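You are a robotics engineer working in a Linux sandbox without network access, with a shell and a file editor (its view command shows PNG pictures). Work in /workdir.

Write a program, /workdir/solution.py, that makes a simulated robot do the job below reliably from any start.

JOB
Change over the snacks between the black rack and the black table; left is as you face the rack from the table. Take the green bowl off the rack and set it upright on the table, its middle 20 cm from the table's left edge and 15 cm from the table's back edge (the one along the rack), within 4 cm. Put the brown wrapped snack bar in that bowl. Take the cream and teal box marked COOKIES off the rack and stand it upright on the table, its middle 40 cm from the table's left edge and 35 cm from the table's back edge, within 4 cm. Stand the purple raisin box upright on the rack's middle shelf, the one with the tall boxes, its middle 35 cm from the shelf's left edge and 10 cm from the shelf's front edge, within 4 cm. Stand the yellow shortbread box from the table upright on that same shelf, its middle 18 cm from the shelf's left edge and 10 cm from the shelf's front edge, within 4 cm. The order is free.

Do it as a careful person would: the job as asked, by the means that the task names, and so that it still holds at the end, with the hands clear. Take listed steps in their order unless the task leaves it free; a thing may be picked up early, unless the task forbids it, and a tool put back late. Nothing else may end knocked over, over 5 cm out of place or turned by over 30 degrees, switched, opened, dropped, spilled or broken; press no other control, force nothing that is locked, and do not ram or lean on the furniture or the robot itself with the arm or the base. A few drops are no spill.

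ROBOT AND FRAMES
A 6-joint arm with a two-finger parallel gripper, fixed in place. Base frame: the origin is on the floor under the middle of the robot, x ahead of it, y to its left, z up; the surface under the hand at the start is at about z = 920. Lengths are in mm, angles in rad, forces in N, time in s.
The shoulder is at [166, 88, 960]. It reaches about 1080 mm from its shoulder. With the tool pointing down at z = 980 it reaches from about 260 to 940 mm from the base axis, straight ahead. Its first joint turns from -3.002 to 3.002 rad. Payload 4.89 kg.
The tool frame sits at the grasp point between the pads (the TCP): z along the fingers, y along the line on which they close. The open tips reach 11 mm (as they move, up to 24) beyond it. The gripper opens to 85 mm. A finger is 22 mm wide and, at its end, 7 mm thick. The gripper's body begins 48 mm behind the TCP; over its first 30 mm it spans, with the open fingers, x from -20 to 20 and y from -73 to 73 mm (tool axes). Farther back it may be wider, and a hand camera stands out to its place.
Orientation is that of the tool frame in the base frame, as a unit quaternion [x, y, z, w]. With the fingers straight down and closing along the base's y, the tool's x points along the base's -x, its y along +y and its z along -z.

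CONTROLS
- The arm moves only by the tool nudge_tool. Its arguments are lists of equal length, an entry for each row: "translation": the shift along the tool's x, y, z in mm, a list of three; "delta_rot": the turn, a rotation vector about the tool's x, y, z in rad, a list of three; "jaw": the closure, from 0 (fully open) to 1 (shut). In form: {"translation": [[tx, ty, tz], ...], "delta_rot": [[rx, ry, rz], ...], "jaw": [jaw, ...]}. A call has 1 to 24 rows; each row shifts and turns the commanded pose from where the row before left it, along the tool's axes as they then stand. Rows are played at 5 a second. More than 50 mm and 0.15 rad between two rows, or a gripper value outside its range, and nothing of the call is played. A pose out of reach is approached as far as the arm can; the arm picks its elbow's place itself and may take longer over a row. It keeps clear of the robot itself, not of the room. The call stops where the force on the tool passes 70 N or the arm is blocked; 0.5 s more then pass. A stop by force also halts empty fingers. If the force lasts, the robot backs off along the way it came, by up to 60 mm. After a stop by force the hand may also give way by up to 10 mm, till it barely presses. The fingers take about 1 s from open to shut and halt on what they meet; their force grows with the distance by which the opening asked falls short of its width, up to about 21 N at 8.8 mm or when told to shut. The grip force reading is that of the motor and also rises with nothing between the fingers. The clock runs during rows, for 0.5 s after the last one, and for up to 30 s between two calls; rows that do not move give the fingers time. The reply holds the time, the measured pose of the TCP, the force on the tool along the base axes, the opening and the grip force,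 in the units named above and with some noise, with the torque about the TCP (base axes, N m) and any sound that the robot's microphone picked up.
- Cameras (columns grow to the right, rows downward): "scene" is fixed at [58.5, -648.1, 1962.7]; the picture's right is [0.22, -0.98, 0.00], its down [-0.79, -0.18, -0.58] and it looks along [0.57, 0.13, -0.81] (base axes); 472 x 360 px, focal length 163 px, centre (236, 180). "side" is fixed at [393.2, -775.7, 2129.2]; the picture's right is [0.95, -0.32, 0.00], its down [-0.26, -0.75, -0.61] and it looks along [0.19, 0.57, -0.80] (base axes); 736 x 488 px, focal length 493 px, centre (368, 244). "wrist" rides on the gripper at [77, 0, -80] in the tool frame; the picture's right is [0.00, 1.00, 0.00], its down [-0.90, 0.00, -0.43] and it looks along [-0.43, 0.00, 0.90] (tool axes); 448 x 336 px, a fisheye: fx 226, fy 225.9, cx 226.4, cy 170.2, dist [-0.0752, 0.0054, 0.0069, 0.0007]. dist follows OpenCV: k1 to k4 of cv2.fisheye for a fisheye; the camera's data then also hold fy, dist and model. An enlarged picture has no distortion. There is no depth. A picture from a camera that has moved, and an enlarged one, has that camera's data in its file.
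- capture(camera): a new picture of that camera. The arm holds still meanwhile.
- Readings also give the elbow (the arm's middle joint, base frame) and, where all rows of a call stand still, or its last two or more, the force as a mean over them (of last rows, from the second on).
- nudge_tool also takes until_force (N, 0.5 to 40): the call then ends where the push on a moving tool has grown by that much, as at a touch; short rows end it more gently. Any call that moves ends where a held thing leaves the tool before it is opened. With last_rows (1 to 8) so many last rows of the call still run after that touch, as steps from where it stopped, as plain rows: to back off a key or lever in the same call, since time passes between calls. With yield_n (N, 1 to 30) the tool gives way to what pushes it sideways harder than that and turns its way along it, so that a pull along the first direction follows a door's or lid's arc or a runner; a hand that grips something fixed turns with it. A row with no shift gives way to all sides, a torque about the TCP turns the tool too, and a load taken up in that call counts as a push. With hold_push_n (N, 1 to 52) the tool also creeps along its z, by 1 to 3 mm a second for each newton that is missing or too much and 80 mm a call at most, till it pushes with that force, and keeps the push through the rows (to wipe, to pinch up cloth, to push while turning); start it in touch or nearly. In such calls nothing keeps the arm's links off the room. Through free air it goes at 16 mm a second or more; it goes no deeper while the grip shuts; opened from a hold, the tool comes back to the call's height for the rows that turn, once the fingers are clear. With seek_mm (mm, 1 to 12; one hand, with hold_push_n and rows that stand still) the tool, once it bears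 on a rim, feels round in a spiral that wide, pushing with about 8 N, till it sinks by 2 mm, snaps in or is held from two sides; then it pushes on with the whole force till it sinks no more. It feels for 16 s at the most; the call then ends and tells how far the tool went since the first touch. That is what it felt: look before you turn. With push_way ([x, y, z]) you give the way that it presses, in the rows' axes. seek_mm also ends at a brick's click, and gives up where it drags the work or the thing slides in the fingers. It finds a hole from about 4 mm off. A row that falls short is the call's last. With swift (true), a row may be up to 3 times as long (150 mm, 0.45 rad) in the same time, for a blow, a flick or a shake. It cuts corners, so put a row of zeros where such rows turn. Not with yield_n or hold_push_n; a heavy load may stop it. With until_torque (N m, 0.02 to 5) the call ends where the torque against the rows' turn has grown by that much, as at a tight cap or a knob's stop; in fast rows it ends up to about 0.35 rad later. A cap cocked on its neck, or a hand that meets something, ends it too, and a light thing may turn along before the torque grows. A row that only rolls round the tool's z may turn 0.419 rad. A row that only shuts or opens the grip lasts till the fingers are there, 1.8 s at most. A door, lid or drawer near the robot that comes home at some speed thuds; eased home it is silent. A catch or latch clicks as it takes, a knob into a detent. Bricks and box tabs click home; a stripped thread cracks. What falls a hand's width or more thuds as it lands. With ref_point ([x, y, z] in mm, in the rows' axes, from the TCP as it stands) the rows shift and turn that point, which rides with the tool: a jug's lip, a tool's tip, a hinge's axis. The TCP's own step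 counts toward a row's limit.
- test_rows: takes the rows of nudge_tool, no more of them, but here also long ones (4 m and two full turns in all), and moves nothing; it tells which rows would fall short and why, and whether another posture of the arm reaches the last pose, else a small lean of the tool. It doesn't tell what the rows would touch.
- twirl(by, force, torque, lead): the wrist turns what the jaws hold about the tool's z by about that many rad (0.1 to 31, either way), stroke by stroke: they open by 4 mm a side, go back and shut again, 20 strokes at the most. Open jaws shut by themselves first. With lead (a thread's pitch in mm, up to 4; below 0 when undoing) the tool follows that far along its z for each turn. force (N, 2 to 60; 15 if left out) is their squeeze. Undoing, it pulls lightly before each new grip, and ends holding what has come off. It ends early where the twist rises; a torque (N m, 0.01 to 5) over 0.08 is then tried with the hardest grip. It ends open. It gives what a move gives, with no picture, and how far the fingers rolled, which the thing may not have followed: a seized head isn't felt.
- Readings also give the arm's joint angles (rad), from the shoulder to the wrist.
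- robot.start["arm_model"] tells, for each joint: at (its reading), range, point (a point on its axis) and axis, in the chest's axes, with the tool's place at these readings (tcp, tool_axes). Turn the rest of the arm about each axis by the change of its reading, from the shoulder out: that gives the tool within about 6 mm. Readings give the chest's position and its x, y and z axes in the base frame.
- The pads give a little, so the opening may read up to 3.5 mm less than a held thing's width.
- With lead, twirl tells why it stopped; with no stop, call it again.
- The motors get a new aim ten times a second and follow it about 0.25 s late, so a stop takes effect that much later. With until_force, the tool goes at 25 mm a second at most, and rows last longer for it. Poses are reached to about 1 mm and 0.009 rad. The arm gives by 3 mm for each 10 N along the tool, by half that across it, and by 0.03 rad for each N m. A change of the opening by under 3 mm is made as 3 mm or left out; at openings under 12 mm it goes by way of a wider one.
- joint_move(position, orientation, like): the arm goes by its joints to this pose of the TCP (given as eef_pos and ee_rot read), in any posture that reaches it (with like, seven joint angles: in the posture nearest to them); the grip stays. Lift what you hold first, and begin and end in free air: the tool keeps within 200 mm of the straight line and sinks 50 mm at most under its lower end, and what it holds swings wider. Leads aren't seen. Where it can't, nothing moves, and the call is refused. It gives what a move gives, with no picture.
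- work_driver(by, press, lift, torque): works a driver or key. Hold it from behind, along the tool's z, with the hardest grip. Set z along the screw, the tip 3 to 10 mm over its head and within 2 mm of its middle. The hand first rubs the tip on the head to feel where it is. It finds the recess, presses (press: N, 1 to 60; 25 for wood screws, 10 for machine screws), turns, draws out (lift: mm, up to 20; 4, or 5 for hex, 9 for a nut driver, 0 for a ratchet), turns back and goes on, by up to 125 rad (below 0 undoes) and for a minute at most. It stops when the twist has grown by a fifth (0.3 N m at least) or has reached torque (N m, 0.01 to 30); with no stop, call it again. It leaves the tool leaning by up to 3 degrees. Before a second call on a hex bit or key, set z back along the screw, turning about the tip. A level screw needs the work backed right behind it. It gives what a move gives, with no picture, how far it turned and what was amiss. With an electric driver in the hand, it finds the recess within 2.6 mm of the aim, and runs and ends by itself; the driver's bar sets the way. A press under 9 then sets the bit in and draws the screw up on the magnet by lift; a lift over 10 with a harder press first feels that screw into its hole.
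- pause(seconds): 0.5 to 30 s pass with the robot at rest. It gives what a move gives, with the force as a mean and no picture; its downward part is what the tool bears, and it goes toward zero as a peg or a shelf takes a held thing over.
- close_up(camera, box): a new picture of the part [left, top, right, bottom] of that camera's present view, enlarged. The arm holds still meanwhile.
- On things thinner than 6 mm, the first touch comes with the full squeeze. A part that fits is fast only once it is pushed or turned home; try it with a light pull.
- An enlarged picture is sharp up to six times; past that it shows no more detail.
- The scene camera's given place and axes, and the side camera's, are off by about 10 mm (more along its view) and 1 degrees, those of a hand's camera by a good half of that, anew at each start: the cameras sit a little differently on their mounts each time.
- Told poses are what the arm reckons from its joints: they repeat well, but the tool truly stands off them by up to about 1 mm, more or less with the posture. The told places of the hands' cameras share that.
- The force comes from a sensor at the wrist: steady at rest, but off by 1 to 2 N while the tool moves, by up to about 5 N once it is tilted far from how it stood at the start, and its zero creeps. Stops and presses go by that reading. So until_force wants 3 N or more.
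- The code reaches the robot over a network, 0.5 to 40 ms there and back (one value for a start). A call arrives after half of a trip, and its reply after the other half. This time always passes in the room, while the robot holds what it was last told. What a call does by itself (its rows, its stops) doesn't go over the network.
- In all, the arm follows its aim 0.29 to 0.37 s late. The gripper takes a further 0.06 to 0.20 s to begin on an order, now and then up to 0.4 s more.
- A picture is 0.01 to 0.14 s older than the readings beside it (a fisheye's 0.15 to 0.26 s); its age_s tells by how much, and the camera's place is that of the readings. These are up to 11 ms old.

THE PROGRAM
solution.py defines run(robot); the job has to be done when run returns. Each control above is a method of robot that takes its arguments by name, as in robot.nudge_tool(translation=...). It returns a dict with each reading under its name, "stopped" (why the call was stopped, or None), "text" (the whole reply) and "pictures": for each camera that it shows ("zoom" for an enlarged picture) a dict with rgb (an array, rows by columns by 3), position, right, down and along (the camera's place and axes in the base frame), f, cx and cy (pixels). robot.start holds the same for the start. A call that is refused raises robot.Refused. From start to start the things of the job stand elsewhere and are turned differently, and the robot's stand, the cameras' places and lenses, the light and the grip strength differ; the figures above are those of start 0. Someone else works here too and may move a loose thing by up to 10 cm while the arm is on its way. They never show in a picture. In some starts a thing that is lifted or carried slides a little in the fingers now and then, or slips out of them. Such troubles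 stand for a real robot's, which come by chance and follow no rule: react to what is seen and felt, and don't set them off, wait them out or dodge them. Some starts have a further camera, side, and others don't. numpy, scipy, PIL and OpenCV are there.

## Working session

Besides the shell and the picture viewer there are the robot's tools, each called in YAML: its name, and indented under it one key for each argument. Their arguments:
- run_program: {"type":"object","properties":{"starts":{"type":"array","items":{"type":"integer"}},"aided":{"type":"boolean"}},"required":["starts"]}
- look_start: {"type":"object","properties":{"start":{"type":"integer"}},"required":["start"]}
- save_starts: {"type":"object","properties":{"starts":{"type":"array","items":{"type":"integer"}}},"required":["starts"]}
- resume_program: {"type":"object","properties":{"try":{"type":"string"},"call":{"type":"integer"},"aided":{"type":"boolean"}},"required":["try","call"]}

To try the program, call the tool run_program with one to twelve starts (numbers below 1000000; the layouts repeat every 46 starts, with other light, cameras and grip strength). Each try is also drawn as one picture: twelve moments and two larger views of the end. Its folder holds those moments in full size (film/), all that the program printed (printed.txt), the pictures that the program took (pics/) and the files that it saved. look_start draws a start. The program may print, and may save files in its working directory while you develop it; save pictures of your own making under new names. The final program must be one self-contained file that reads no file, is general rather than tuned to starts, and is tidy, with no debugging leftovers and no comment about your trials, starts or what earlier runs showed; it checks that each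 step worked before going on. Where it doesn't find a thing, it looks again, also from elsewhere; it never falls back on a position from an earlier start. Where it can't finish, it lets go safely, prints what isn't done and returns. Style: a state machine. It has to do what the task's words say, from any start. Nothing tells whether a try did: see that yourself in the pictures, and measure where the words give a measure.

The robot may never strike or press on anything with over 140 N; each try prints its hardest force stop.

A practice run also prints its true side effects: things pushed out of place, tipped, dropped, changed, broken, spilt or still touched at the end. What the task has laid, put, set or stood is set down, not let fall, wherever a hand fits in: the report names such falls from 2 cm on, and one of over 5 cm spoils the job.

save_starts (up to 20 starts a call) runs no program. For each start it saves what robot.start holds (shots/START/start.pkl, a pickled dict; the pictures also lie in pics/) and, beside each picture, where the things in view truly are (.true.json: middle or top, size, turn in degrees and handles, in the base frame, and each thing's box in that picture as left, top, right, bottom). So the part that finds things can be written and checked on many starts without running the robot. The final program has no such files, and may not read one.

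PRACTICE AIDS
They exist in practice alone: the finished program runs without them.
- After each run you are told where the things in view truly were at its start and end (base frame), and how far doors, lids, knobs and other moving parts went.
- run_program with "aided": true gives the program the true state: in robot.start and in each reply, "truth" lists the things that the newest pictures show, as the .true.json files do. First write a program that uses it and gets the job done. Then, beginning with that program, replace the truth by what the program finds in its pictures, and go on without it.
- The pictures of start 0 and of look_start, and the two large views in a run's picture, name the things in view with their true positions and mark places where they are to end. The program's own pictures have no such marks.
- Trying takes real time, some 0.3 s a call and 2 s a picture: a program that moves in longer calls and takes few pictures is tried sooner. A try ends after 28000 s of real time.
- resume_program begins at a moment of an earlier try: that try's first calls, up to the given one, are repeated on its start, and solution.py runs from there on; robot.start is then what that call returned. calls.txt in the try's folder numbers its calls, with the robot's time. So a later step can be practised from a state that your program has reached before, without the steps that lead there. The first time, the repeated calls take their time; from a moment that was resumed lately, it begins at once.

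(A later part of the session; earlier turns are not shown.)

```bash
cd /workdir; cat > mont.py <<'E'
import sys,cv2,numpy as np
def mont(files,out,cols,scale=1.0,labels=None):
    ims=[cv2.imread(f) if isinstance(f,str) else f for f in files]
    ims=[cv2.resize(i,None,fx=scale,fy=scale,interpolation=cv2.INTER_AREA if scale<1 else cv2.INTER_CUBIC) for i in ims]
    h=max(i.shape[0] for i in ims); w=max(i.shape[1] for i in ims)
    rows=(len(ims)+cols-1)//cols
    M=np.zeros((rows*h,cols*w,3),np.uint8)
    for k,i in enumerate(ims):
        r,c=divmod(k,cols); M[r*h:r*h+i.shape[0],c*w:c*w+i.shape[1]]=i
        if labels: cv2.putText(M,str(labels[k]),(c*w+5,r*h+18),0,0.6,(0,255,255),2)
    cv2.imwrite(out,M)
E
mkdir -p v; python3 -c "
from mont import *
ids=list(range(12))
mont([f'shots/{i}/pics/000_scene.png' for i in ids],'v/a.png',4,1,ids)
mont([f'shots/{i}/pics/000_wrist.png' for i in ids],'v/b.png',4,1,ids)
mont([f'shots/{i}/pics/000_side.png' for i in ids],'v/c.png',4,0.66,ids)
"; ls shots/4[6-9]/pics shots/5*/pics; cat shots/47/pics/*true.json
```

```text
shots/46/pics:
000_scene.json
000_scene.png
000_scene.true.json
000_side.json
000_side.png
000_side.true.json
000_wrist.json
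000_wrist.png
000_wrist.true.json

shots/47/pics:
000_scene.json
000_scene.png
000_scene.true.json
000_side.json
000_side.png
000_side.true.json
000_wrist.json
000_wrist.png
000_wrist.true.json

shots/48/pics:
000_scene.json
000_scene.png
000_scene.true.json
000_side.json
000_side.png
000_side.true.json
000_wrist.json
000_wrist.png
000_wrist.true.json

shots/49/pics:
000_scene.json
000_scene.png
000_scene.true.json
000_side.json
000_side.png
000_side.true.json
000_wrist.json
000_wrist.png
000_wrist.true.json

shots/5/pics:
000_scene.json
000_scene.png
000_scene.true.json
000_side.json
000_side.png
000_side.true.json
000_wrist.json
000_wrist.png
000_wrist.true.json

shots/50/pics:
000_scene.json
000_scene.png
000_scene.true.json
000_side.json
000_side.png
000_side.true.json
000_wrist.json
000_wrist.png
000_wrist.true.json

shots/51/pics:
000_scene.json
000_scene.png
000_scene.true.json
000_side.json
000_side.png
000_side.true.json
000_wrist.json
000_wrist.png
000_wrist.true.json
{"time_s": 0.0, "things": [{"name": "bowl", "centre": [769.0, -549.0, 1290.0], "size": [144.0, 140.0, 49.0], "yaw": -2.0, "tilt": 0, "foot_top_z": [1265.0, 1314.0], "box": [341, 113, 384, 144]}, {"name": "cookie box", "centre": [696.0, -708.0, 1327.0], "size": [162.0, 37.0, 124.0], "yaw": 31.0, "tilt": 0, "foot_top_z": [1265.0, 1389.0], "box": [380, 127, 428, 193]}, {"name": "raisin box", "centre": [214.0, -473.0, 987.0], "size": [98.0, 36.0, 135.0], "yaw": -57.0, "tilt": 0, "foot_top_z": [920.0, 1055.0], "box": [223, 226, 249, 250]}, {"name": "rack's box shelf", "top": [849.0, -583.0, 1265.0], "size": [815.0, 588.0], "yaw": -90.0}, {"name": "shortbread box", "centre": [318.0, -779.0, 957.0], "size": [150.0, 45.0, 75.0], "yaw": -4.0, "tilt": 0, "foot_top_z": [920.0, 995.0], "box": [289, 262, 329,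 301]}, {"name": "snack bar", "centre": [377.0, -660.0, 931.0], "size": [125.0, 34.0, 21.0], "yaw": -56.0, "tilt": 0, "foot_top_z": [920.0, 941.0], "box": [278, 243, 307, 256]}]}{"time_s": 0.0, "things": [{"name": "bowl", "centre": [769.0, -549.0, 1290.0], "size": [144.0, 140.0, 49.0], "yaw": -2.0, "tilt": 0, "foot_top_z": [1265.0, 1314.0], "box": [428, 159, 487, 196]}, {"name": "cookie box", "centre": [696.0, -708.0, 1327.0], "size": [162.0, 37.0, 124.0], "yaw": 31.0, "tilt": 0, "foot_top_z": [1265.0, 1389.0], "box": [493, 155, 533, 236]}, {"name": "raisin box", "centre": [214.0, -473.0, 987.0], "size": [98.0, 36.0, 135.0], "yaw": -57.0, "tilt": 0, "foot_top_z": [920.0, 1055.0], "box": [311, 372, 357, 429]}, {"name": "rack's box shelf", "top": [849.0, -583.0, 1265.0], "size": [815.0, 588.0], "yaw": -90.0}, {"name": "shortbread box", "centre": [318.0, -779.0, 957.0], "size": [150.0, 45.0, 75.0], "yaw": -4.0, "tilt": 0, "foot_top_z": [920.0, 995.0], "box": [454, 385, 500, 461]}, {"name": "snack bar", "centre": [377.0, -660.0, 931.0], "size": [125.0, 34.0, 21.0], "yaw": -56.0, "tilt": 0, "foot_top_z": [920.0, 941.0], "box": [409, 386, 463, 404]}]}{"time_s": 0.0, "things": [{"name": "bowl", "centre": [769.0, -549.0, 1290.0], "size": [144.0, 140.0, 49.0], "yaw": -2.0, "tilt": 0, "foot_top_z": [1265.0, 1314.0]}, {"name": "cookie box", "centre": [696.0, -708.0, 1327.0], "size": [162.0, 37.0, 124.0], "yaw": 31.0, "tilt": 0, "foot_top_z": [1265.0, 1389.0]}, {"name": "raisin box", "centre": [214.0, -473.0, 987.0], "size": [98.0, 36.0, 135.0], "yaw": -57.0, "tilt": 0, "foot_top_z": [920.0, 1055.0], "box": [6, -8, 57, 59]}, {"name": "rack's box shelf", "top": [849.0, -583.0, 1265.0], "size": [815.0, 588.0], "yaw": -90.0}, {"name": "shortbread box", "centre": [318.0, -779.0, 957.0],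 "size": [150.0, 45.0, 75.0], "yaw": -4.0, "tilt": 0, "foot_top_z": [920.0, 995.0]}, {"name": "snack bar", "centre": [377.0, -660.0, 931.0], "size": [125.0, 34.0, 21.0], "yaw": -56.0, "tilt": 0, "foot_top_z": [920.0, 941.0], "box": [-8, 81, 10, 121]}]}
```

View /workdir/v/a.png

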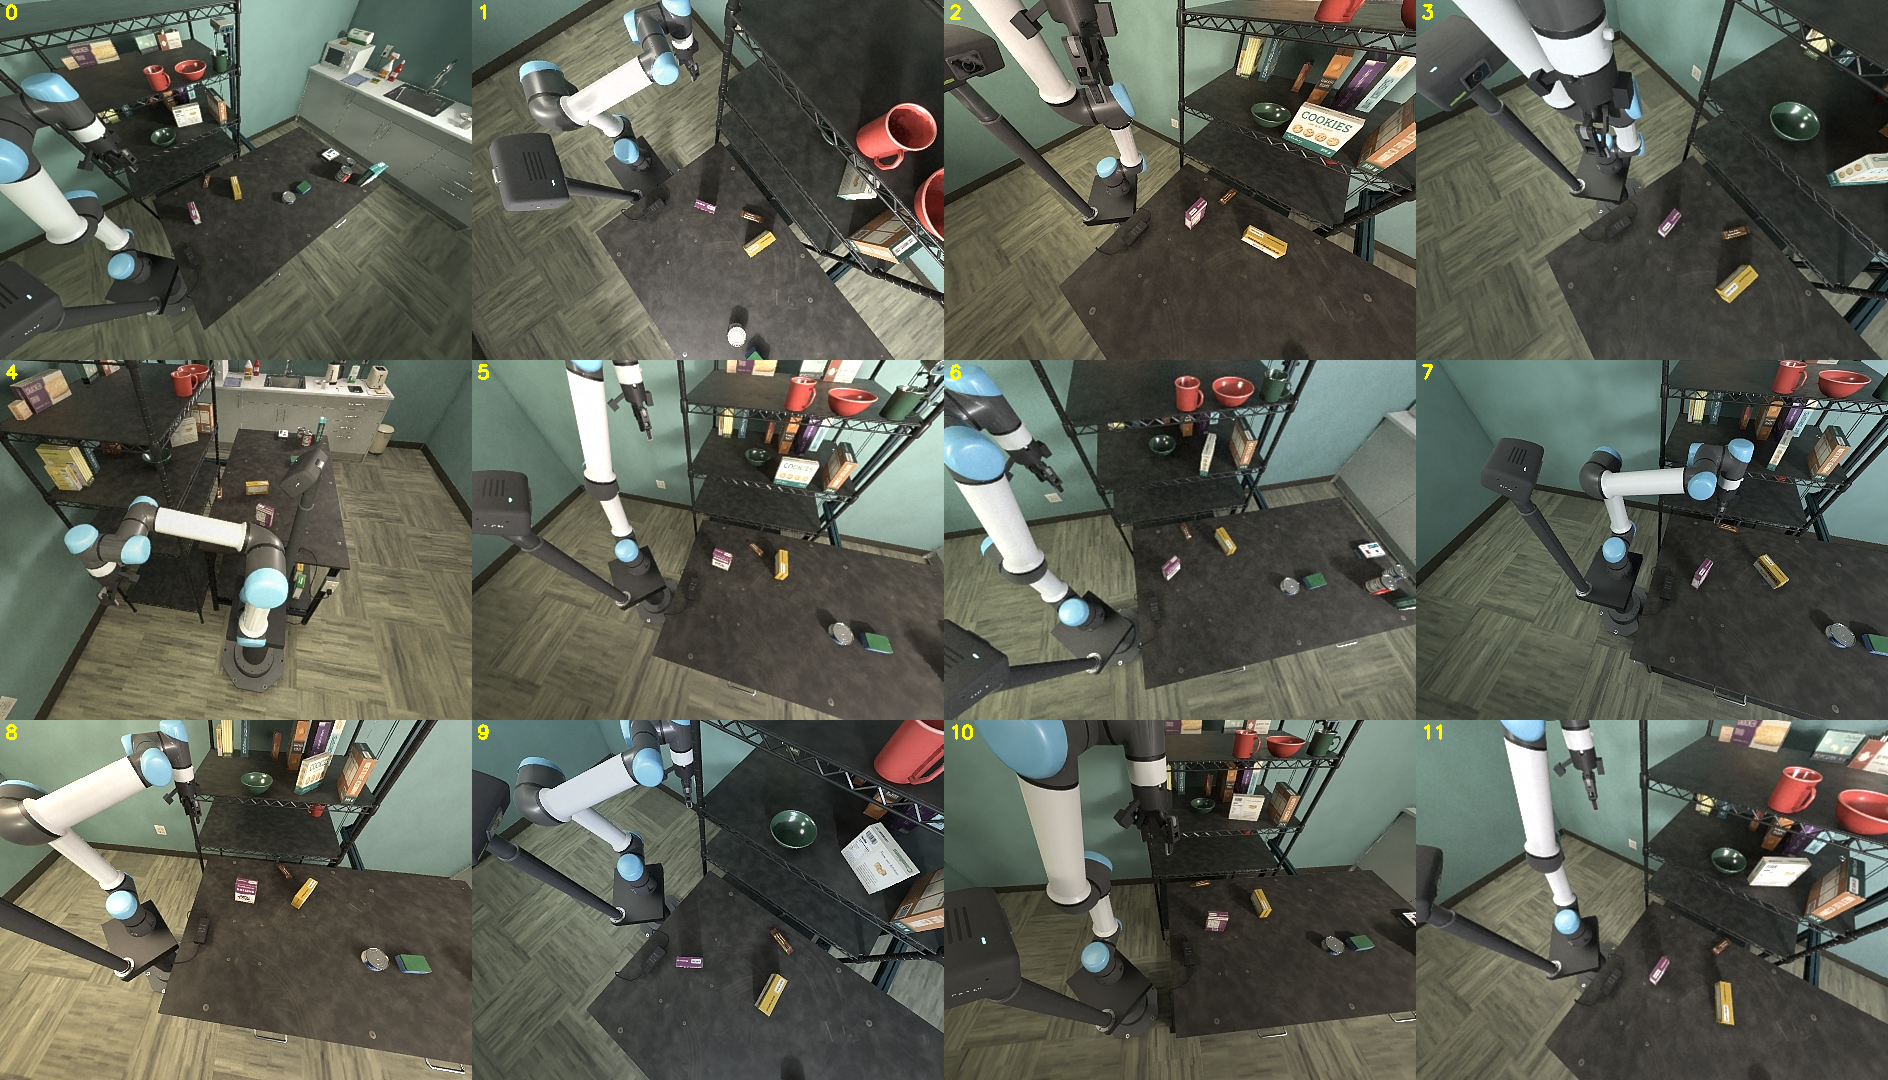

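View /workdir/v/b.png

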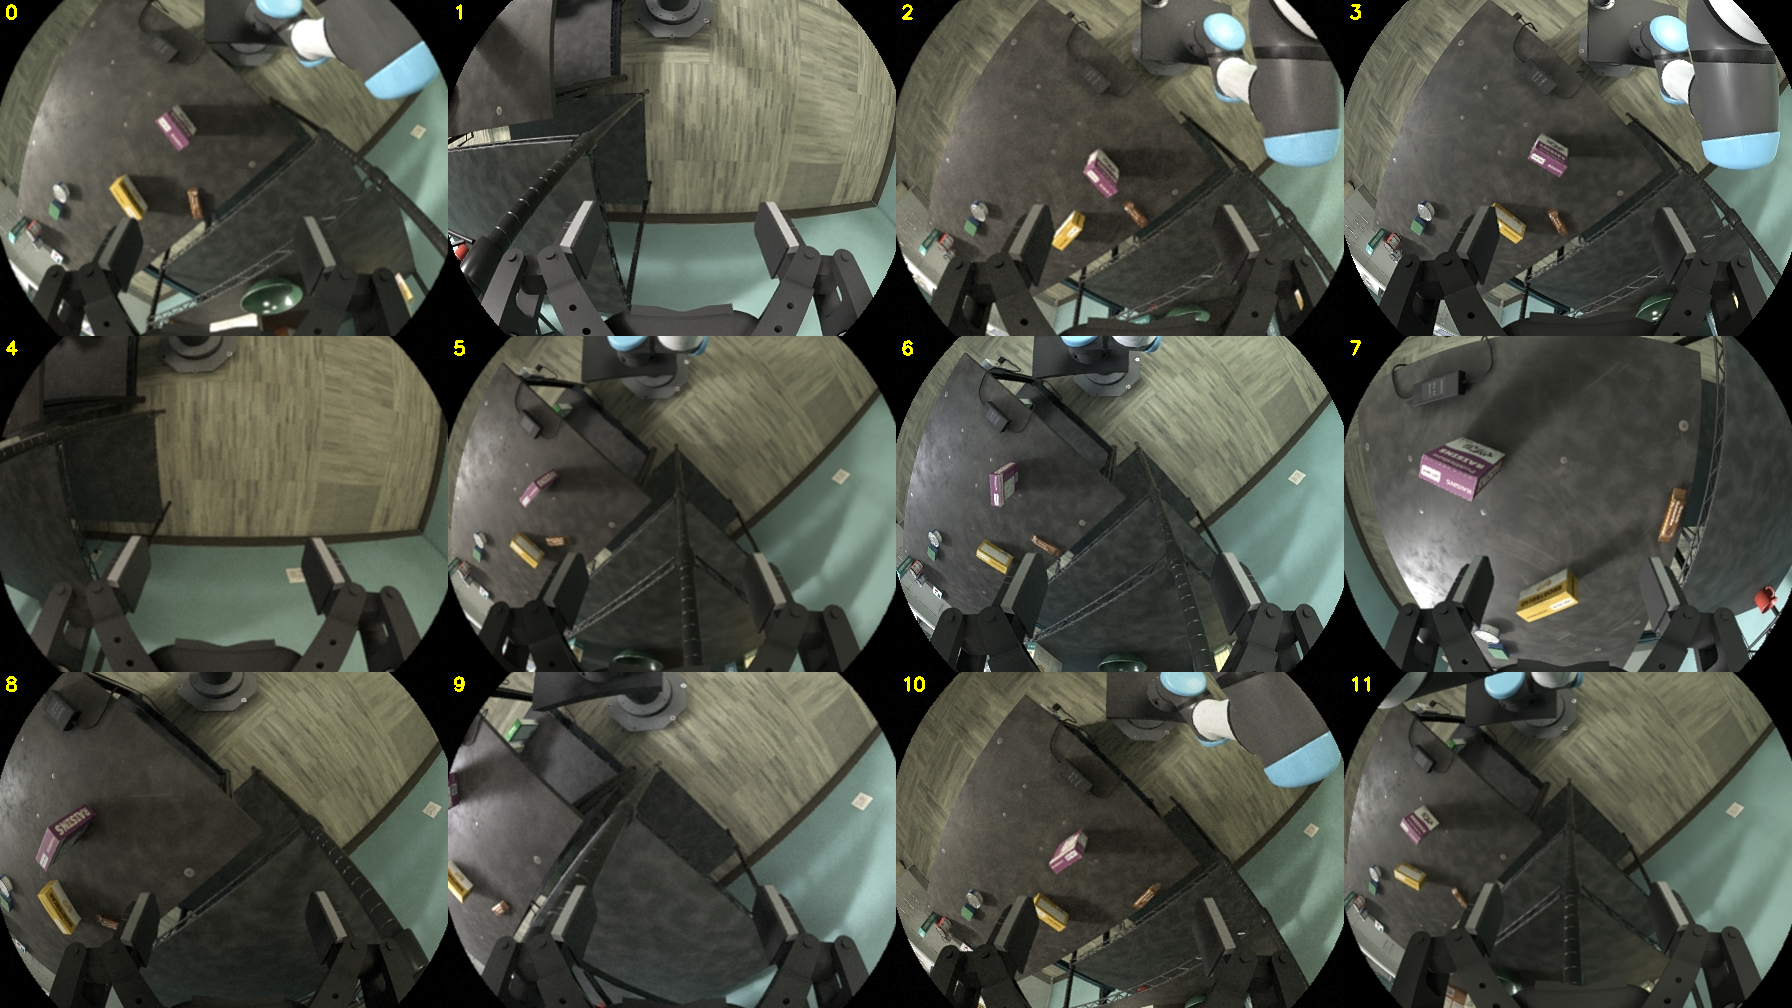

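View /workdir/v/c.png

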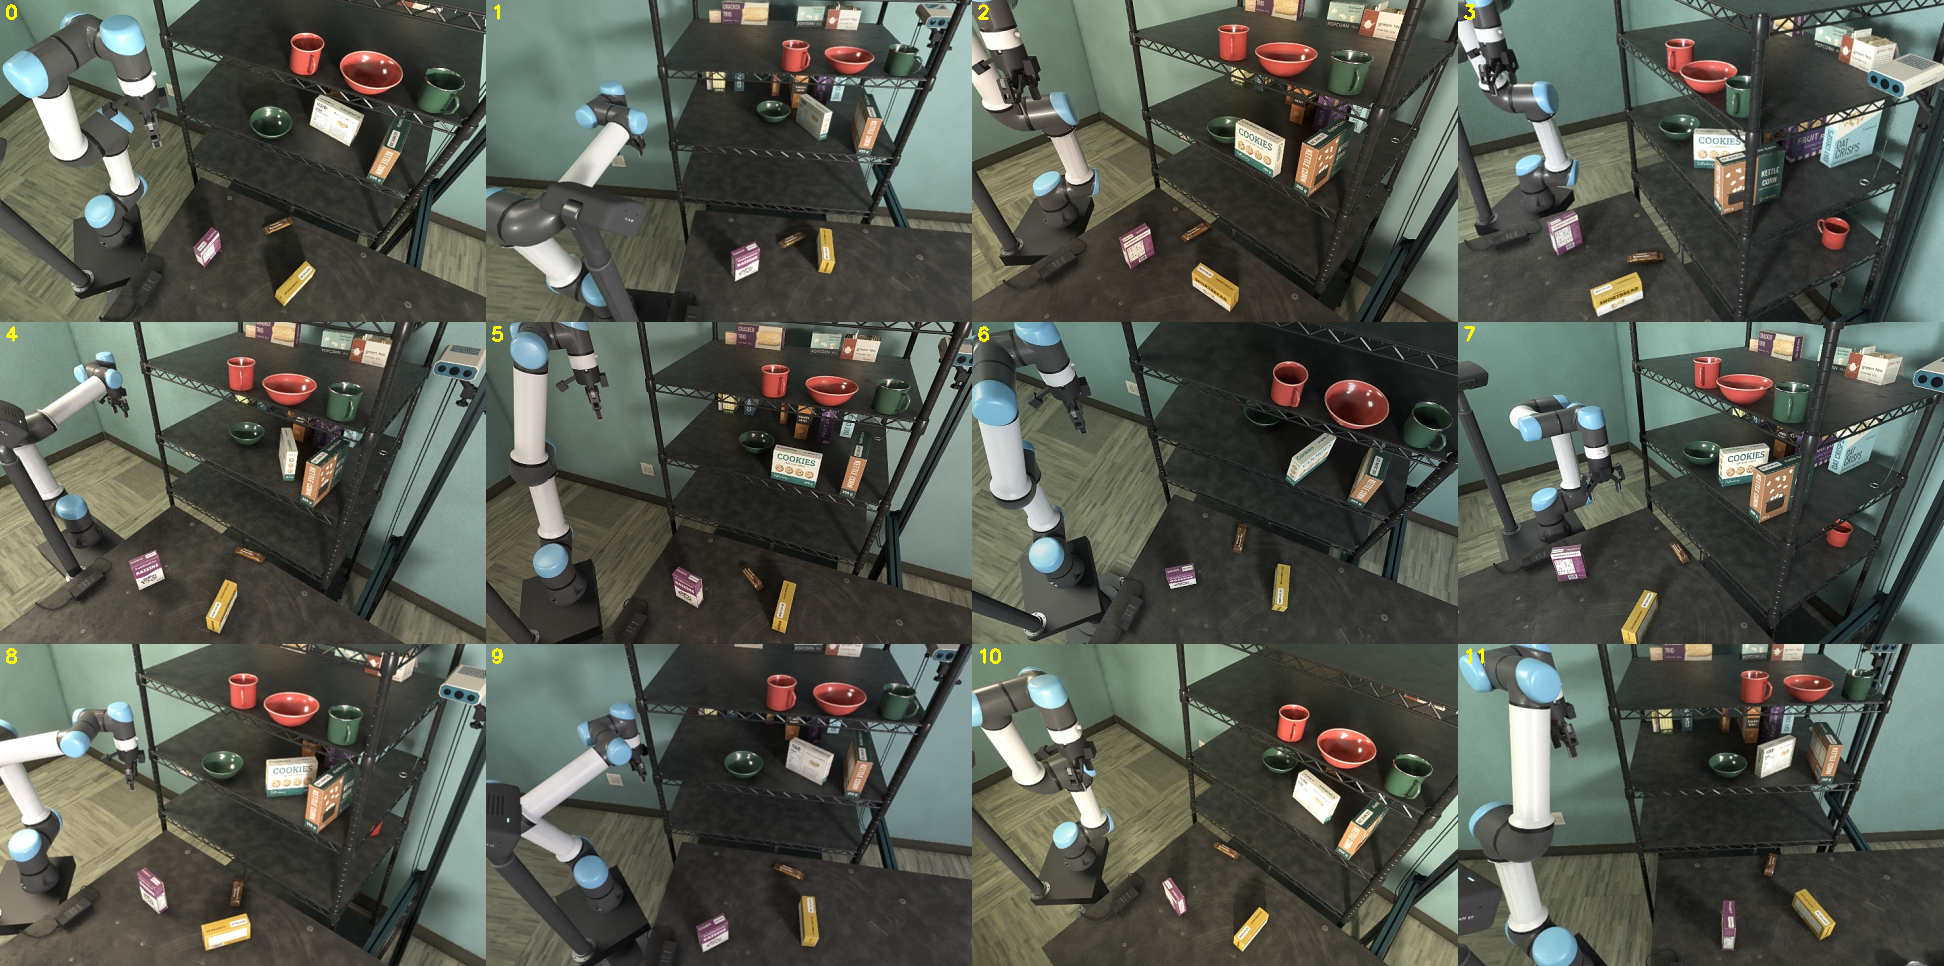

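```bash
cd /workdir; cat > kin0.py <<'E'
import numpy as np
from scipy.spatial.transform import Rotation as Rot
UPPER, FORE, SIDE, LINK5, REACH = 425.0, 392.0, 134.0, 100.0, 242.0
J1=np.array([60.,0,960.])
LO=np.array([-2.96706,-1.65806,0.03491,-1.15192,-2.96706,-3.05433]); HI=np.array([2.96706,1.95477,2.86234,4.76475,2.96706,3.05433])
Z=np.array([0,0,1.])
def fk(q):
    q=np.atleast_2d(q); c=lambda a:np.cos(a)[:,None]; s=lambda a:np.sin(a)[:,None]
    o=np.zeros(len(q))
    r=np.stack([np.cos(q[:,0]),np.sin(q[:,0]),o],1); l=np.stack([-r[:,1],r[:,0],o],1)
    e=J1+UPPER*(r*s(q[:,1])+Z*c(q[:,1])); a=q[:,1]+q[:,2]
    w=e+FORE*(r*s(a)+Z*c(a)); ph=a-q[:,3]
    d=r*c(ph)-Z*s(ph); n=-(Z*c(ph)+r*s(ph))
    tz=n*s(q[:,4])+l*c(q[:,4])
    tx=-d*c(q[:,5])+np.cross(tz,-d)*s(q[:,5]); ty=np.cross(tz,tx)
    wc=w+SIDE*l+LINK5*d
    return wc+REACH*tz,np.stack([tx,ty,tz],2)
if __name__=='__main__':
    import pickle
    for i in range(8):
        s=pickle.load(open(f'shots/{i}/start.pkl','rb'))
        q=np.delete(s['joint angles'],2); p,R=fk(q)
        print(q,(p[0]-s['eef_pos']).round(1),Rot.from_matrix(R[0].T@Rot.from_quat(s['ee_rot']).as_matrix()).as_rotvec().round(4))
        w=s['pictures']['wrist']; Rm=Rot.from_quat(s['ee_rot']).as_matrix()
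        print('    ',(Rm.T@(w['position']-s['eef_pos'])).round(1),(Rm.T@w['along']).round(3),(Rm.T@w['right']).round(3),w['f'],w['cx'],w['cy'],w['dist'], s['pictures']['scene']['f'], s['pictures']['scene']['position'])
E
python3 kin0.py; python3 -c "
import pickle
for i in range(52):
    s=pickle.load(open(f'shots/{i}/start.pkl','rb')); print(i,s['joint angles'])" | head -52 | column -c 200
```

```text
[-0.876  0.162  0.194  0.356  1.569 -0.874] [-0.  -0.1 -0.2] [ 0.0011 -0.0006 -0.002 ]
     [ 76.2  -0.9 -79.7] [-0.43  -0.     0.903] [-0.  1.  0.] 226.0 226.4 170.2 [-0.0752  0.0054  0.0069  0.0007] 162.8 [  58.5 -648.1 1962.7]
[-0.265 -0.155  1.489  1.337  1.571 -0.267] [ 0.4 -0.   0.1] [-0.001   0.0008  0.    ]
     [ 76.   -1.  -79.6] [-0.43  -0.002  0.903] [-0.     1.     0.001] 226.0 226.4 170.2 [-0.0752  0.0054  0.0069  0.0007] 194.3 [ 221.4 -498.1 1960.1]
[-1.286  0.234  0.084  0.318  1.571 -1.286] [-0.1 -0.8 -0.1] [-0.0001 -0.0002 -0.002 ]
     [ 76.4   0.5 -79.7] [-0.431 -0.002  0.902] [0.001 1.    0.002] 226.0 226.4 170.2 [-0.0752  0.0054  0.0069  0.0007] 158.2 [ 401.1 -640.7 1651.2]
[-1.283  0.253  0.04   0.295  1.571 -1.283] [-0.1  0.2  0.3] [ 0.      0.0004 -0.    ]
     [ 76.7   0.8 -79.7] [-0.431 -0.002  0.903] [-0.001  1.     0.002] 226.0 226.4 170.2 [-0.0752  0.0054  0.0069  0.0007] 194.4 [ 399.2 -494.6 1808.9]
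[ 0.089 -0.042  1.389  1.346  1.569  0.091] [ 0.4 -0.2  0.1] [-0.0003  0.0008 -0.    ]
     [ 76.3  -1.2 -79.7] [-0.431 -0.001  0.902] [-0.  1.  0.] 226.0 226.4 170.2 [-0.0752  0.0054  0.0069  0.0007] 237.7 [  51.7  490.5 1963.4]
[-0.072  0.152  0.208  0.36   1.571 -0.073] [-0.2 -0.2  0.2] [-0.0002 -0.     -0.001 ]
     [ 77.1  -1.3 -79.9] [-0.429  0.     0.903] [0.001 1.    0.   ] 226.0 226.4 170.2 [-0.0752  0.0054  0.0069  0.0007] 159.8 [ 224.3 -642.4 1802.6]
[-0.068  0.154  0.206  0.36   1.571 -0.068] [ 0.6 -0.4 -0.1] [-0.0002 -0.     -0.002 ]
     [ 78.    0.3 -79.6] [-0.43  -0.001  0.903] [-0.002  1.     0.   ] 226.0 226.4 170.2 [-0.0752  0.0054  0.0069  0.0007] 192.9 [ 226.  -496.  1961.6]
[ 0.026 -0.063  1.408  1.346  1.571  0.026] [ 0.4 -0.2 -0.1] [-0.0002  0.001  -0.    ]
     [ 75.9   0.7 -79.3] [-0.431 -0.     0.902] [0. 1. 0.] 226.0 226.4 170.2 [-0.0752  0.0054  0.0069  0.0007] 195.1 [ 397.7 -491.2 1810.9]bash: column: command not found
```

look_start:
  start: 10

```text
t: 0.0
eef_pos: [350.8, -165.9, 1505.1]
ee_rot: [-0.001, 1.0, 0.0, 0.0]
wrist_force: [0.0, 0.0, 0.0]
ft_torque: [0.0, 0.0, 0.0]
opening: 85.2
grasp_force: 0.0
joint angles: [-0.93, 0.171, 0.0, 0.182, 0.353, 1.571, -0.93]
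elbow: [109.0, -53.1, 1379.0]
chest position: [-0.0, 0.1, 960.1]
chest axes: [[1.0, 0.0004, 0.0], [-0.0004, 1.0, 0.0], [0.0, 0.0, 1.0]]
pictures: runs/004_start10/pics/000_scene.png, runs/004_start10/pics/000_wrist.png, runs/004_start10/pics/000_side.png
```

View /workdir/runs/004_start10/pics/000_side.png

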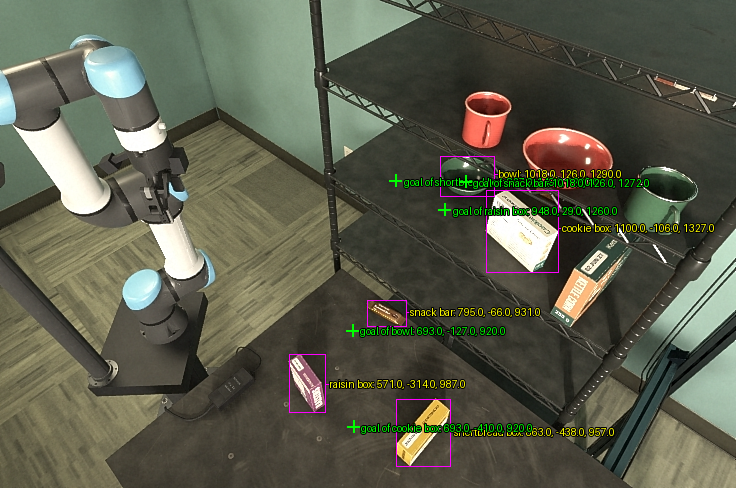

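```bash
cd /workdir; cat > ex_base.py <<'E'
import numpy as np, pickle, cv2
from scipy.spatial.transform import Rotation as Rot
UPPER, FORE, SIDE, LINK5, REACH = 425.0, 392.0, 134.0, 100.0, 242.0
J1=np.array([60.,0,960.])
LO=np.array([-2.96706,-1.65806,0.03491,-1.15192,-2.96706,-3.05433]); HI=np.array([2.96706,1.95477,2.86234,4.76475,2.96706,3.05433])
Z=np.array([0,0,1.])
def fk(q):
    q=np.atleast_2d(q); c=lambda a:np.cos(a)[:,None]; s=lambda a:np.sin(a)[:,None]
    o=np.zeros(len(q))
    r=np.stack([np.cos(q[:,0]),np.sin(q[:,0]),o],1); l=np.stack([-r[:,1],r[:,0],o],1)
    e=J1+UPPER*(r*s(q[:,1])+Z*c(q[:,1])); a=q[:,1]+q[:,2]
    w=e+FORE*(r*s(a)+Z*c(a)); ph=a-q[:,3]
    d=r*c(ph)-Z*s(ph); n=-(Z*c(ph)+r*s(ph))
    tz=n*s(q[:,4])+l*c(q[:,4])
    tx=-d*c(q[:,5])+np.cross(tz,-d)*s(q[:,5]); ty=np.cross(tz,tx)
    wc=w+SIDE*l+LINK5*d
    return wc+REACH*tz,np.stack([tx,ty,tz],2)
def ik(p,R,flip=1):
    tz=R[:,2]; wc=p-REACH*tz-J1; rho=np.hypot(wc[0],wc[1])
    q1=np.arctan2(wc[1],wc[0])-np.arcsin(SIDE/rho)
    r=np.array([np.cos(q1),np.sin(q1),0]); l=np.array([-r[1],r[0],0])
    q5=flip*np.arccos(np.clip(tz@l,-1,1)); n=(tz-l*np.cos(q5))/np.sin(q5)
    ph=np.arctan2(-n@r,-n[2]); d=r*np.cos(ph)-Z*np.sin(ph); w=wc-LINK5*d
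    a,b=w@r,w[2]; c3=(a*a+b*b-UPPER**2-FORE**2)/(2*UPPER*FORE)
    if abs(c3)>1: return None
    q3=np.arccos(c3); q2=np.arctan2(a,b)-np.arctan2(FORE*np.sin(q3),UPPER+FORE*c3)
    q4=(q2+q3-ph+1.3)%(2*np.pi)-1.3
    q6=np.arctan2(R[:,0]@np.cross(tz,-d),-R[:,0]@d)
    q=np.array([q1,q2,q3,q4,q5,q6])
    return q if (q>LO).all() and (q<HI).all() else None
def Rz(a): return Rot.from_euler('z',a).as_matrix()
def tool(az,tilt,cam=-1):
    z=np.array([np.cos(az)*np.cos(tilt),np.sin(az)*np.cos(tilt),-np.sin(tilt)])
    x=cam*np.array([np.cos(az)*np.sin(tilt),np.sin(az)*np.sin(tilt),np.cos(tilt)])
    return np.stack([x,np.cross(z,x),z],1)
class X:
    def __init__(s,robot):
        s.r=robot; s.s=robot.start; s.log=[]
        T=[t for t in robot.start['truth'] if t['name']=='black table'][0]
        s.yaw=np.radians(T['yaw']); s.Rw=Rz(s.yaw)
        s.O=np.array([*T['top'][:2],0])+s.Rw@[-719-18.2,395.5+19,0]
    def pose(s): return np.array(s.s['eef_pos']),Rot.from_quat(s.s['ee_rot']).as_matrix()
    def q(s): return np.delete(s.s['joint angles'],2)
    def rows(s,P,R,jaw=0,**k):
        p0,R0=s.pose(); T=[];D=[]
        for p,r in zip(P,R):
            T.append((R0.T@(p-p0)).tolist()); D.append(Rot.from_matrix(R0.T@r).as_rotvec().tolist()); p0,R0=p,r
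        for i in range(0,len(T),24):
            s.s=s.r.nudge_tool(translation=T[i:i+24],delta_rot=D[i:i+24],jaw=[jaw]*len(T[i:i+24]),**k)
            if s.s['stopped']: print('STOP',s.s['text']); break
        print('err',(s.pose()[0]-P[-1]).round(1),Rot.from_matrix(R[-1].T@s.pose()[1]).as_rotvec().round(3),s.s['t'],list(s.s.get('pictures',{})))
    def goq(s,q,jaw=0):
        q0=s.q(); P,R=fk(np.linspace(q0,q,50))
        n=int(max(np.linalg.norm(np.diff(P,axis=0),axis=1).max()*49/42,np.abs(q-q0).sum()/0.13,1))+1
        P,R=fk(np.linspace(q0,q,n+1)[1:]); s.rows(P,R,jaw)
    def go(s,p,R,jaw=0,flip=1):
        q=ik(s.O+s.Rw@np.array(p,float),s.Rw@R,flip)
        print('go',p,None if q is None else q.round(2))
        if q is not None: s.goq(q,jaw)
        return q is not None
    def pic(s,cam,box=None):
        r=s.r.capture(camera=cam) if box is None else s.r.close_up(camera=cam,box=box)
        p=list(r['pictures'].values())[0]
        s.log.append(dict(cam=cam,box=box,pic=p,eef=r.get('eef_pos',s.s['eef_pos']),rot=r.get('ee_rot',s.s['ee_rot']),truth=r.get('truth'),O=s.O,yaw=s.yaw))
        return r
    def save(s): pickle.dump(s.log,open('log.pkl','wb'))
E
cat ex_base.py > solution.py; cat >> solution.py <<'E'
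def run(robot):
    x=X(robot); d=np.radians
    print(robot.start['truth'])
    x.go([0,-350,1400],tool(d(10),d(90)))
    r=x.pic('wrist'); print(r['text']); print(r.keys())
    x.go([250,-350,1350],tool(d(10),d(90)))
    x.pic('wrist')
    r=x.pic('wrist',[124,70,324,220]); print(r['text'], {k:(v if k!='rgb' else v.shape) for k,v in r['pictures']['zoom'].items()})
    x.go([250,-200,1380],tool(d(90),d(35)))
    x.pic('wrist'); r=x.pic('wrist',[74,50,374,275]); x.pic('side'); x.pic('scene')
    x.go([100,-100,1420],tool(d(80),d(35)))
    x.pic('wrist'); x.pic('wrist',[74,50,374,275])
    x.go([400,-100,1420],tool(d(80),d(35)))
    x.pic('wrist'); x.pic('wrist',[74,50,374,275]); x.pic('side')
    x.go([300,-300,1250],tool(d(20),d(35)))
    x.pic('side'); x.pic('scene')
    x.save()
E
```

```text
(no output)
```

run_program:
  starts: [0]
  aided: true

```text
start 0: the program ran to its end; ended at 32 s after 22 calls; force stops 0; side effects: none; picture: runs/005_start0/film.png
truly, at the start (base frame, mm): bowl middle [742.0, -39.0, 1290.0], turned 131.0 degrees; black table top [709.0, -729.0, 920.0], turned -45.0 degrees; cookie box middle [948.0, -120.0, 1327.0], turned 121.0 degrees; raisin box middle [422.0, -276.0, 987.0], turned -146.0 degrees; rack's box shelf top [977.0, 83.0, 1265.0], turned -45.0 degrees; shortbread box middle [680.0, -490.0, 957.0], turned -156.0 degrees; snack bar middle [716.0, -251.0, 931.0], turned 6.0 degrees; mug middle [790.0, -126.0, 1614.0], turned -98.0 degrees
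truly, at the end (base frame, mm): bowl middle [742.0, -39.0, 1290.0], turned 131.0 degrees; black table top [709.0, -729.0, 920.0], turned -45.0 degrees; cookie box middle [948.0, -120.0, 1327.0], turned 121.0 degrees; raisin box middle [422.0, -276.0, 987.0], turned -146.0 degrees; rack's box shelf top [977.0, 83.0, 1265.0], turned -45.0 degrees; shortbread box middle [680.0, -490.0, 957.0], turned -156.0 degrees; snack bar middle [716.0, -251.0, 931.0], turned 6.0 degrees; camera power brick middle [184.0, -332.0, 935.0], turned -45.0 degrees; camera low-voltage lead middle [208.0, -227.0, 913.0]
[{'name': 'bowl', 'centre': [742.0, -39.0, 1290.0], 'size': [144.0, 140.0, 49.0], 'yaw': 131.0, 'tilt': 0, 'foot_top_z': [1265.0, 1314.0]}, {'name': 'black table', 'top': [709.0, -729.0, 920.0], 'size': [1438.0, 791.0], 'yaw': -45.0}, {'name': 'cookie box', 'centre': [948.0, -120.0, 1327.0], 'size': [162.0, 37.0, 124.0], 'yaw': 121.0, 'tilt': 0, 'foot_top_z': [1265.0, 1389.0]}, {'name': 'raisin box', 'centre': [422.0, -276.0, 987.0], 'size': [98.0, 36.0, 135.0], 'yaw': -146.0, 'tilt': 0, 'foot_top_z': [920.0, 1055.0]}, {'name': "rack's box shelf", 'top': [977.0, 83.0, 1265.0], 'size': [815.0, 588.0], 'yaw': -45.0}, {'name': 'shortbread box', 'centre': [680.0, -490.0, 957.0], 'size': [150.0, 45.0, 75.0], 'yaw': -156.0, 'tilt': 0, 'foot_top_z': [920.0, 995.0]}, {'name': 'snack bar', 'centre': [716.0, -251.0, 931.0], 'size': [125.0, 34.0, 21.0], 'yaw': 6.0, 'tilt': 0, 'foot_top_z': [920.0, 941.0]}, {'name': 'mug', 'centre': [790.0, -126.0, 1614.0], 'size': [114.0, 80.0, 76.0], 'yaw': -98.0, 'tilt': 0, 'foot_top_z': [1576.0, 1652.0], 'handles': [[783.0, -177.0, 1620.0]]}]
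go [0, -350, 1400] [-1.35 -0.4   1.14  0.73  1.57 -0.74]
err [-0.   0.  -0.1] [-0.001 -0.002 -0.002] 4.8 []
taken
dict_keys(['stopped', 'text', 'taken', 'truth', 'pictures'])
go [250, -350, 1350] [-1.05  0.09  0.92  1.01  1.57 -0.44]
err [ 0.1 -0.5 -0.7] [ 0.001 -0.003 -0.002] 8.1 []
1.86 times; it has an f, cx and cy of its own {'position': array([ 347.9, -296.1, 1428.4]), 'right': array([ 0.5729,  0.8197, -0.001 ]), 'down': array([ 0.7396, -0.5164,  0.4316]), 'along': array([ 0.3533, -0.248 , -0.9021]), 'f': 420.7, 'cx': 230.3, 'cy': 284.6, 'age_s': 0.175, 'rgb': (448, 448, 3)}
go [250, -200, 1380] [-1.15  0.08  1.02  0.63  0.7  -2.15]
err [ 0.4 -0.4  0.5] [0.001 0.001 0.003] 14.6 []
go [100, -100, 1420] [-1.03 -0.36  1.36  0.9   0.61 -1.69]
err [-0.3  0.6 -0.1] [0.    0.    0.001] 18.3 []
go [400, -100, 1420] [-0.9   0.36  0.69  1.13  0.61 -1.47]
err [-0.1  0.1  0. ] [-0.001  0.003  0.001] 22.3 []
go [300, -300, 1250] [-1.21 -0.32  2.01  2.49  0.96 -0.51]
err [ 0.8 -0.  -0.9] [-0.007 -0.003  0.006] 31.6 []
```

```bash
cd /workdir; ls runs/005_start0 runs/005_start0/pics; cat runs/005_start0/calls.txt; python3 -c "
from mont import *
import pickle,glob
L=pickle.load(open('runs/005_start0/log.pkl','rb'))
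ims=[l['pic']['rgb'][...,::-1] for l in L if l['cam']=='wrist']
mont(ims,'v/a.png',3,1.3,range(20))
ims=[l['pic']['rgb'][...,::-1] for l in L if l['cam']=='side']
mont(ims,'v/b.png',2,1.2,range(20))
for l in L: print(l['cam'],l['box'],{k:(v if k!='rgb' else v.shape) for k,v in l['pic'].items() if k in('f','cx','cy','rgb','along')})
"
```

```text
runs/005_start0:
calls.txt
film
film.png
log.pkl
pics
printed.txt
solution.py

runs/005_start0/pics:
000_scene.json
000_scene.png
000_side.json
000_side.png
000_wrist.json
000_wrist.png
002_wrist.json
002_wrist.png
005_wrist.json
005_wrist.png
006_zoom.json
006_zoom.png
010_wrist.json
010_wrist.png
011_zoom.json
011_zoom.png
012_side.json
012_side.png
013_scene.json
013_scene.png
015_wrist.json
015_wrist.png
016_zoom.json
016_zoom.png
019_wrist.json
019_wrist.png
020_zoom.json
020_zoom.png
021_side.json
021_side.png
025_side.json
025_side.png
026_scene.json
026_scene.png
1 4.8 s nudge_tool
2 4.8 s capture
3 8.1 s nudge_tool
4 8.1 s capture
5 8.2 s close_up
6 13.7 s nudge_tool
7 14.6 s nudge_tool
8 14.6 s capture
9 14.7 s close_up
10 14.7 s capture
11 14.8 s capture
12 18.3 s nudge_tool
13 18.3 s capture
14 18.3 s close_up
15 22.3 s nudge_tool
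16 22.3 s capture
17 22.3 s close_up
18 22.4 s capture
19 27.9 s nudge_tool
20 31.6 s nudge_tool
21 31.6 s capture
22 31.7 s capture
wrist None {'along': array([ 0.3544, -0.2474, -0.9018]), 'f': 226.0, 'cx': 226.4, 'cy': 170.2, 'rgb': (336, 448, 3)}
wrist None {'along': array([ 0.3531, -0.2479, -0.9022]), 'f': 226.0, 'cx': 226.4, 'cy': 170.2, 'rgb': (336, 448, 3)}
wrist [124, 70, 324, 220] {'along': array([ 0.3533, -0.248 , -0.9021]), 'f': 420.7, 'cx': 230.3, 'cy': 284.6, 'rgb': (448, 448, 3)}
wrist None {'along': array([ 0.6996,  0.6954, -0.1643]), 'f': 226.0, 'cx': 226.4, 'cy': 170.2, 'rgb': (336, 448, 3)}
wrist [74, 50, 374, 275] {'along': array([ 0.6996,  0.6954, -0.1643]), 'f': 228.4, 'cx': 229.7, 'cy': 239.0, 'rgb': (448, 448, 3)}
side None {'along': array([ 0.1947,  0.5744, -0.7951]), 'f': 493.1, 'cx': 368.0, 'cy': 244.0, 'rgb': (488, 736, 3)}
scene None {'along': array([ 0.5663,  0.128 , -0.8142]), 'f': 162.8, 'cx': 236.0, 'cy': 180.0, 'rgb': (360, 472, 3)}
wrist None {'along': array([ 0.8076,  0.5656, -0.167 ]), 'f': 226.0, 'cx': 226.4, 'cy': 170.2, 'rgb': (336, 448, 3)}
wrist [74, 50, 374, 275] {'along': array([ 0.8076,  0.5655, -0.167 ]), 'f': 228.4, 'cx': 229.7, 'cy': 239.0, 'rgb': (448, 448, 3)}
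wrist None {'along': array([ 0.8073,  0.5657, -0.168 ]), 'f': 226.0, 'cx': 226.4, 'cy': 170.2, 'rgb': (336, 448, 3)}
wrist [74, 50, 374, 275] {'along': array([ 0.8074,  0.5656, -0.1679]), 'f': 228.4, 'cx': 229.7, 'cy': 239.0, 'rgb': (448, 448, 3)}
side None {'along': array([ 0.1947,  0.5744, -0.7951]), 'f': 493.1, 'cx': 368.0, 'cy': 244.0, 'rgb': (488, 736, 3)}
side None {'along': array([ 0.1947,  0.5744, -0.7951]), 'f': 493.1, 'cx': 368.0, 'cy': 244.0, 'rgb': (488, 736, 3)}
scene None {'along': array([ 0.5663,  0.128 , -0.8142]), 'f': 162.8, 'cx': 236.0, 'cy': 180.0, 'rgb': (360, 472, 3)}
```

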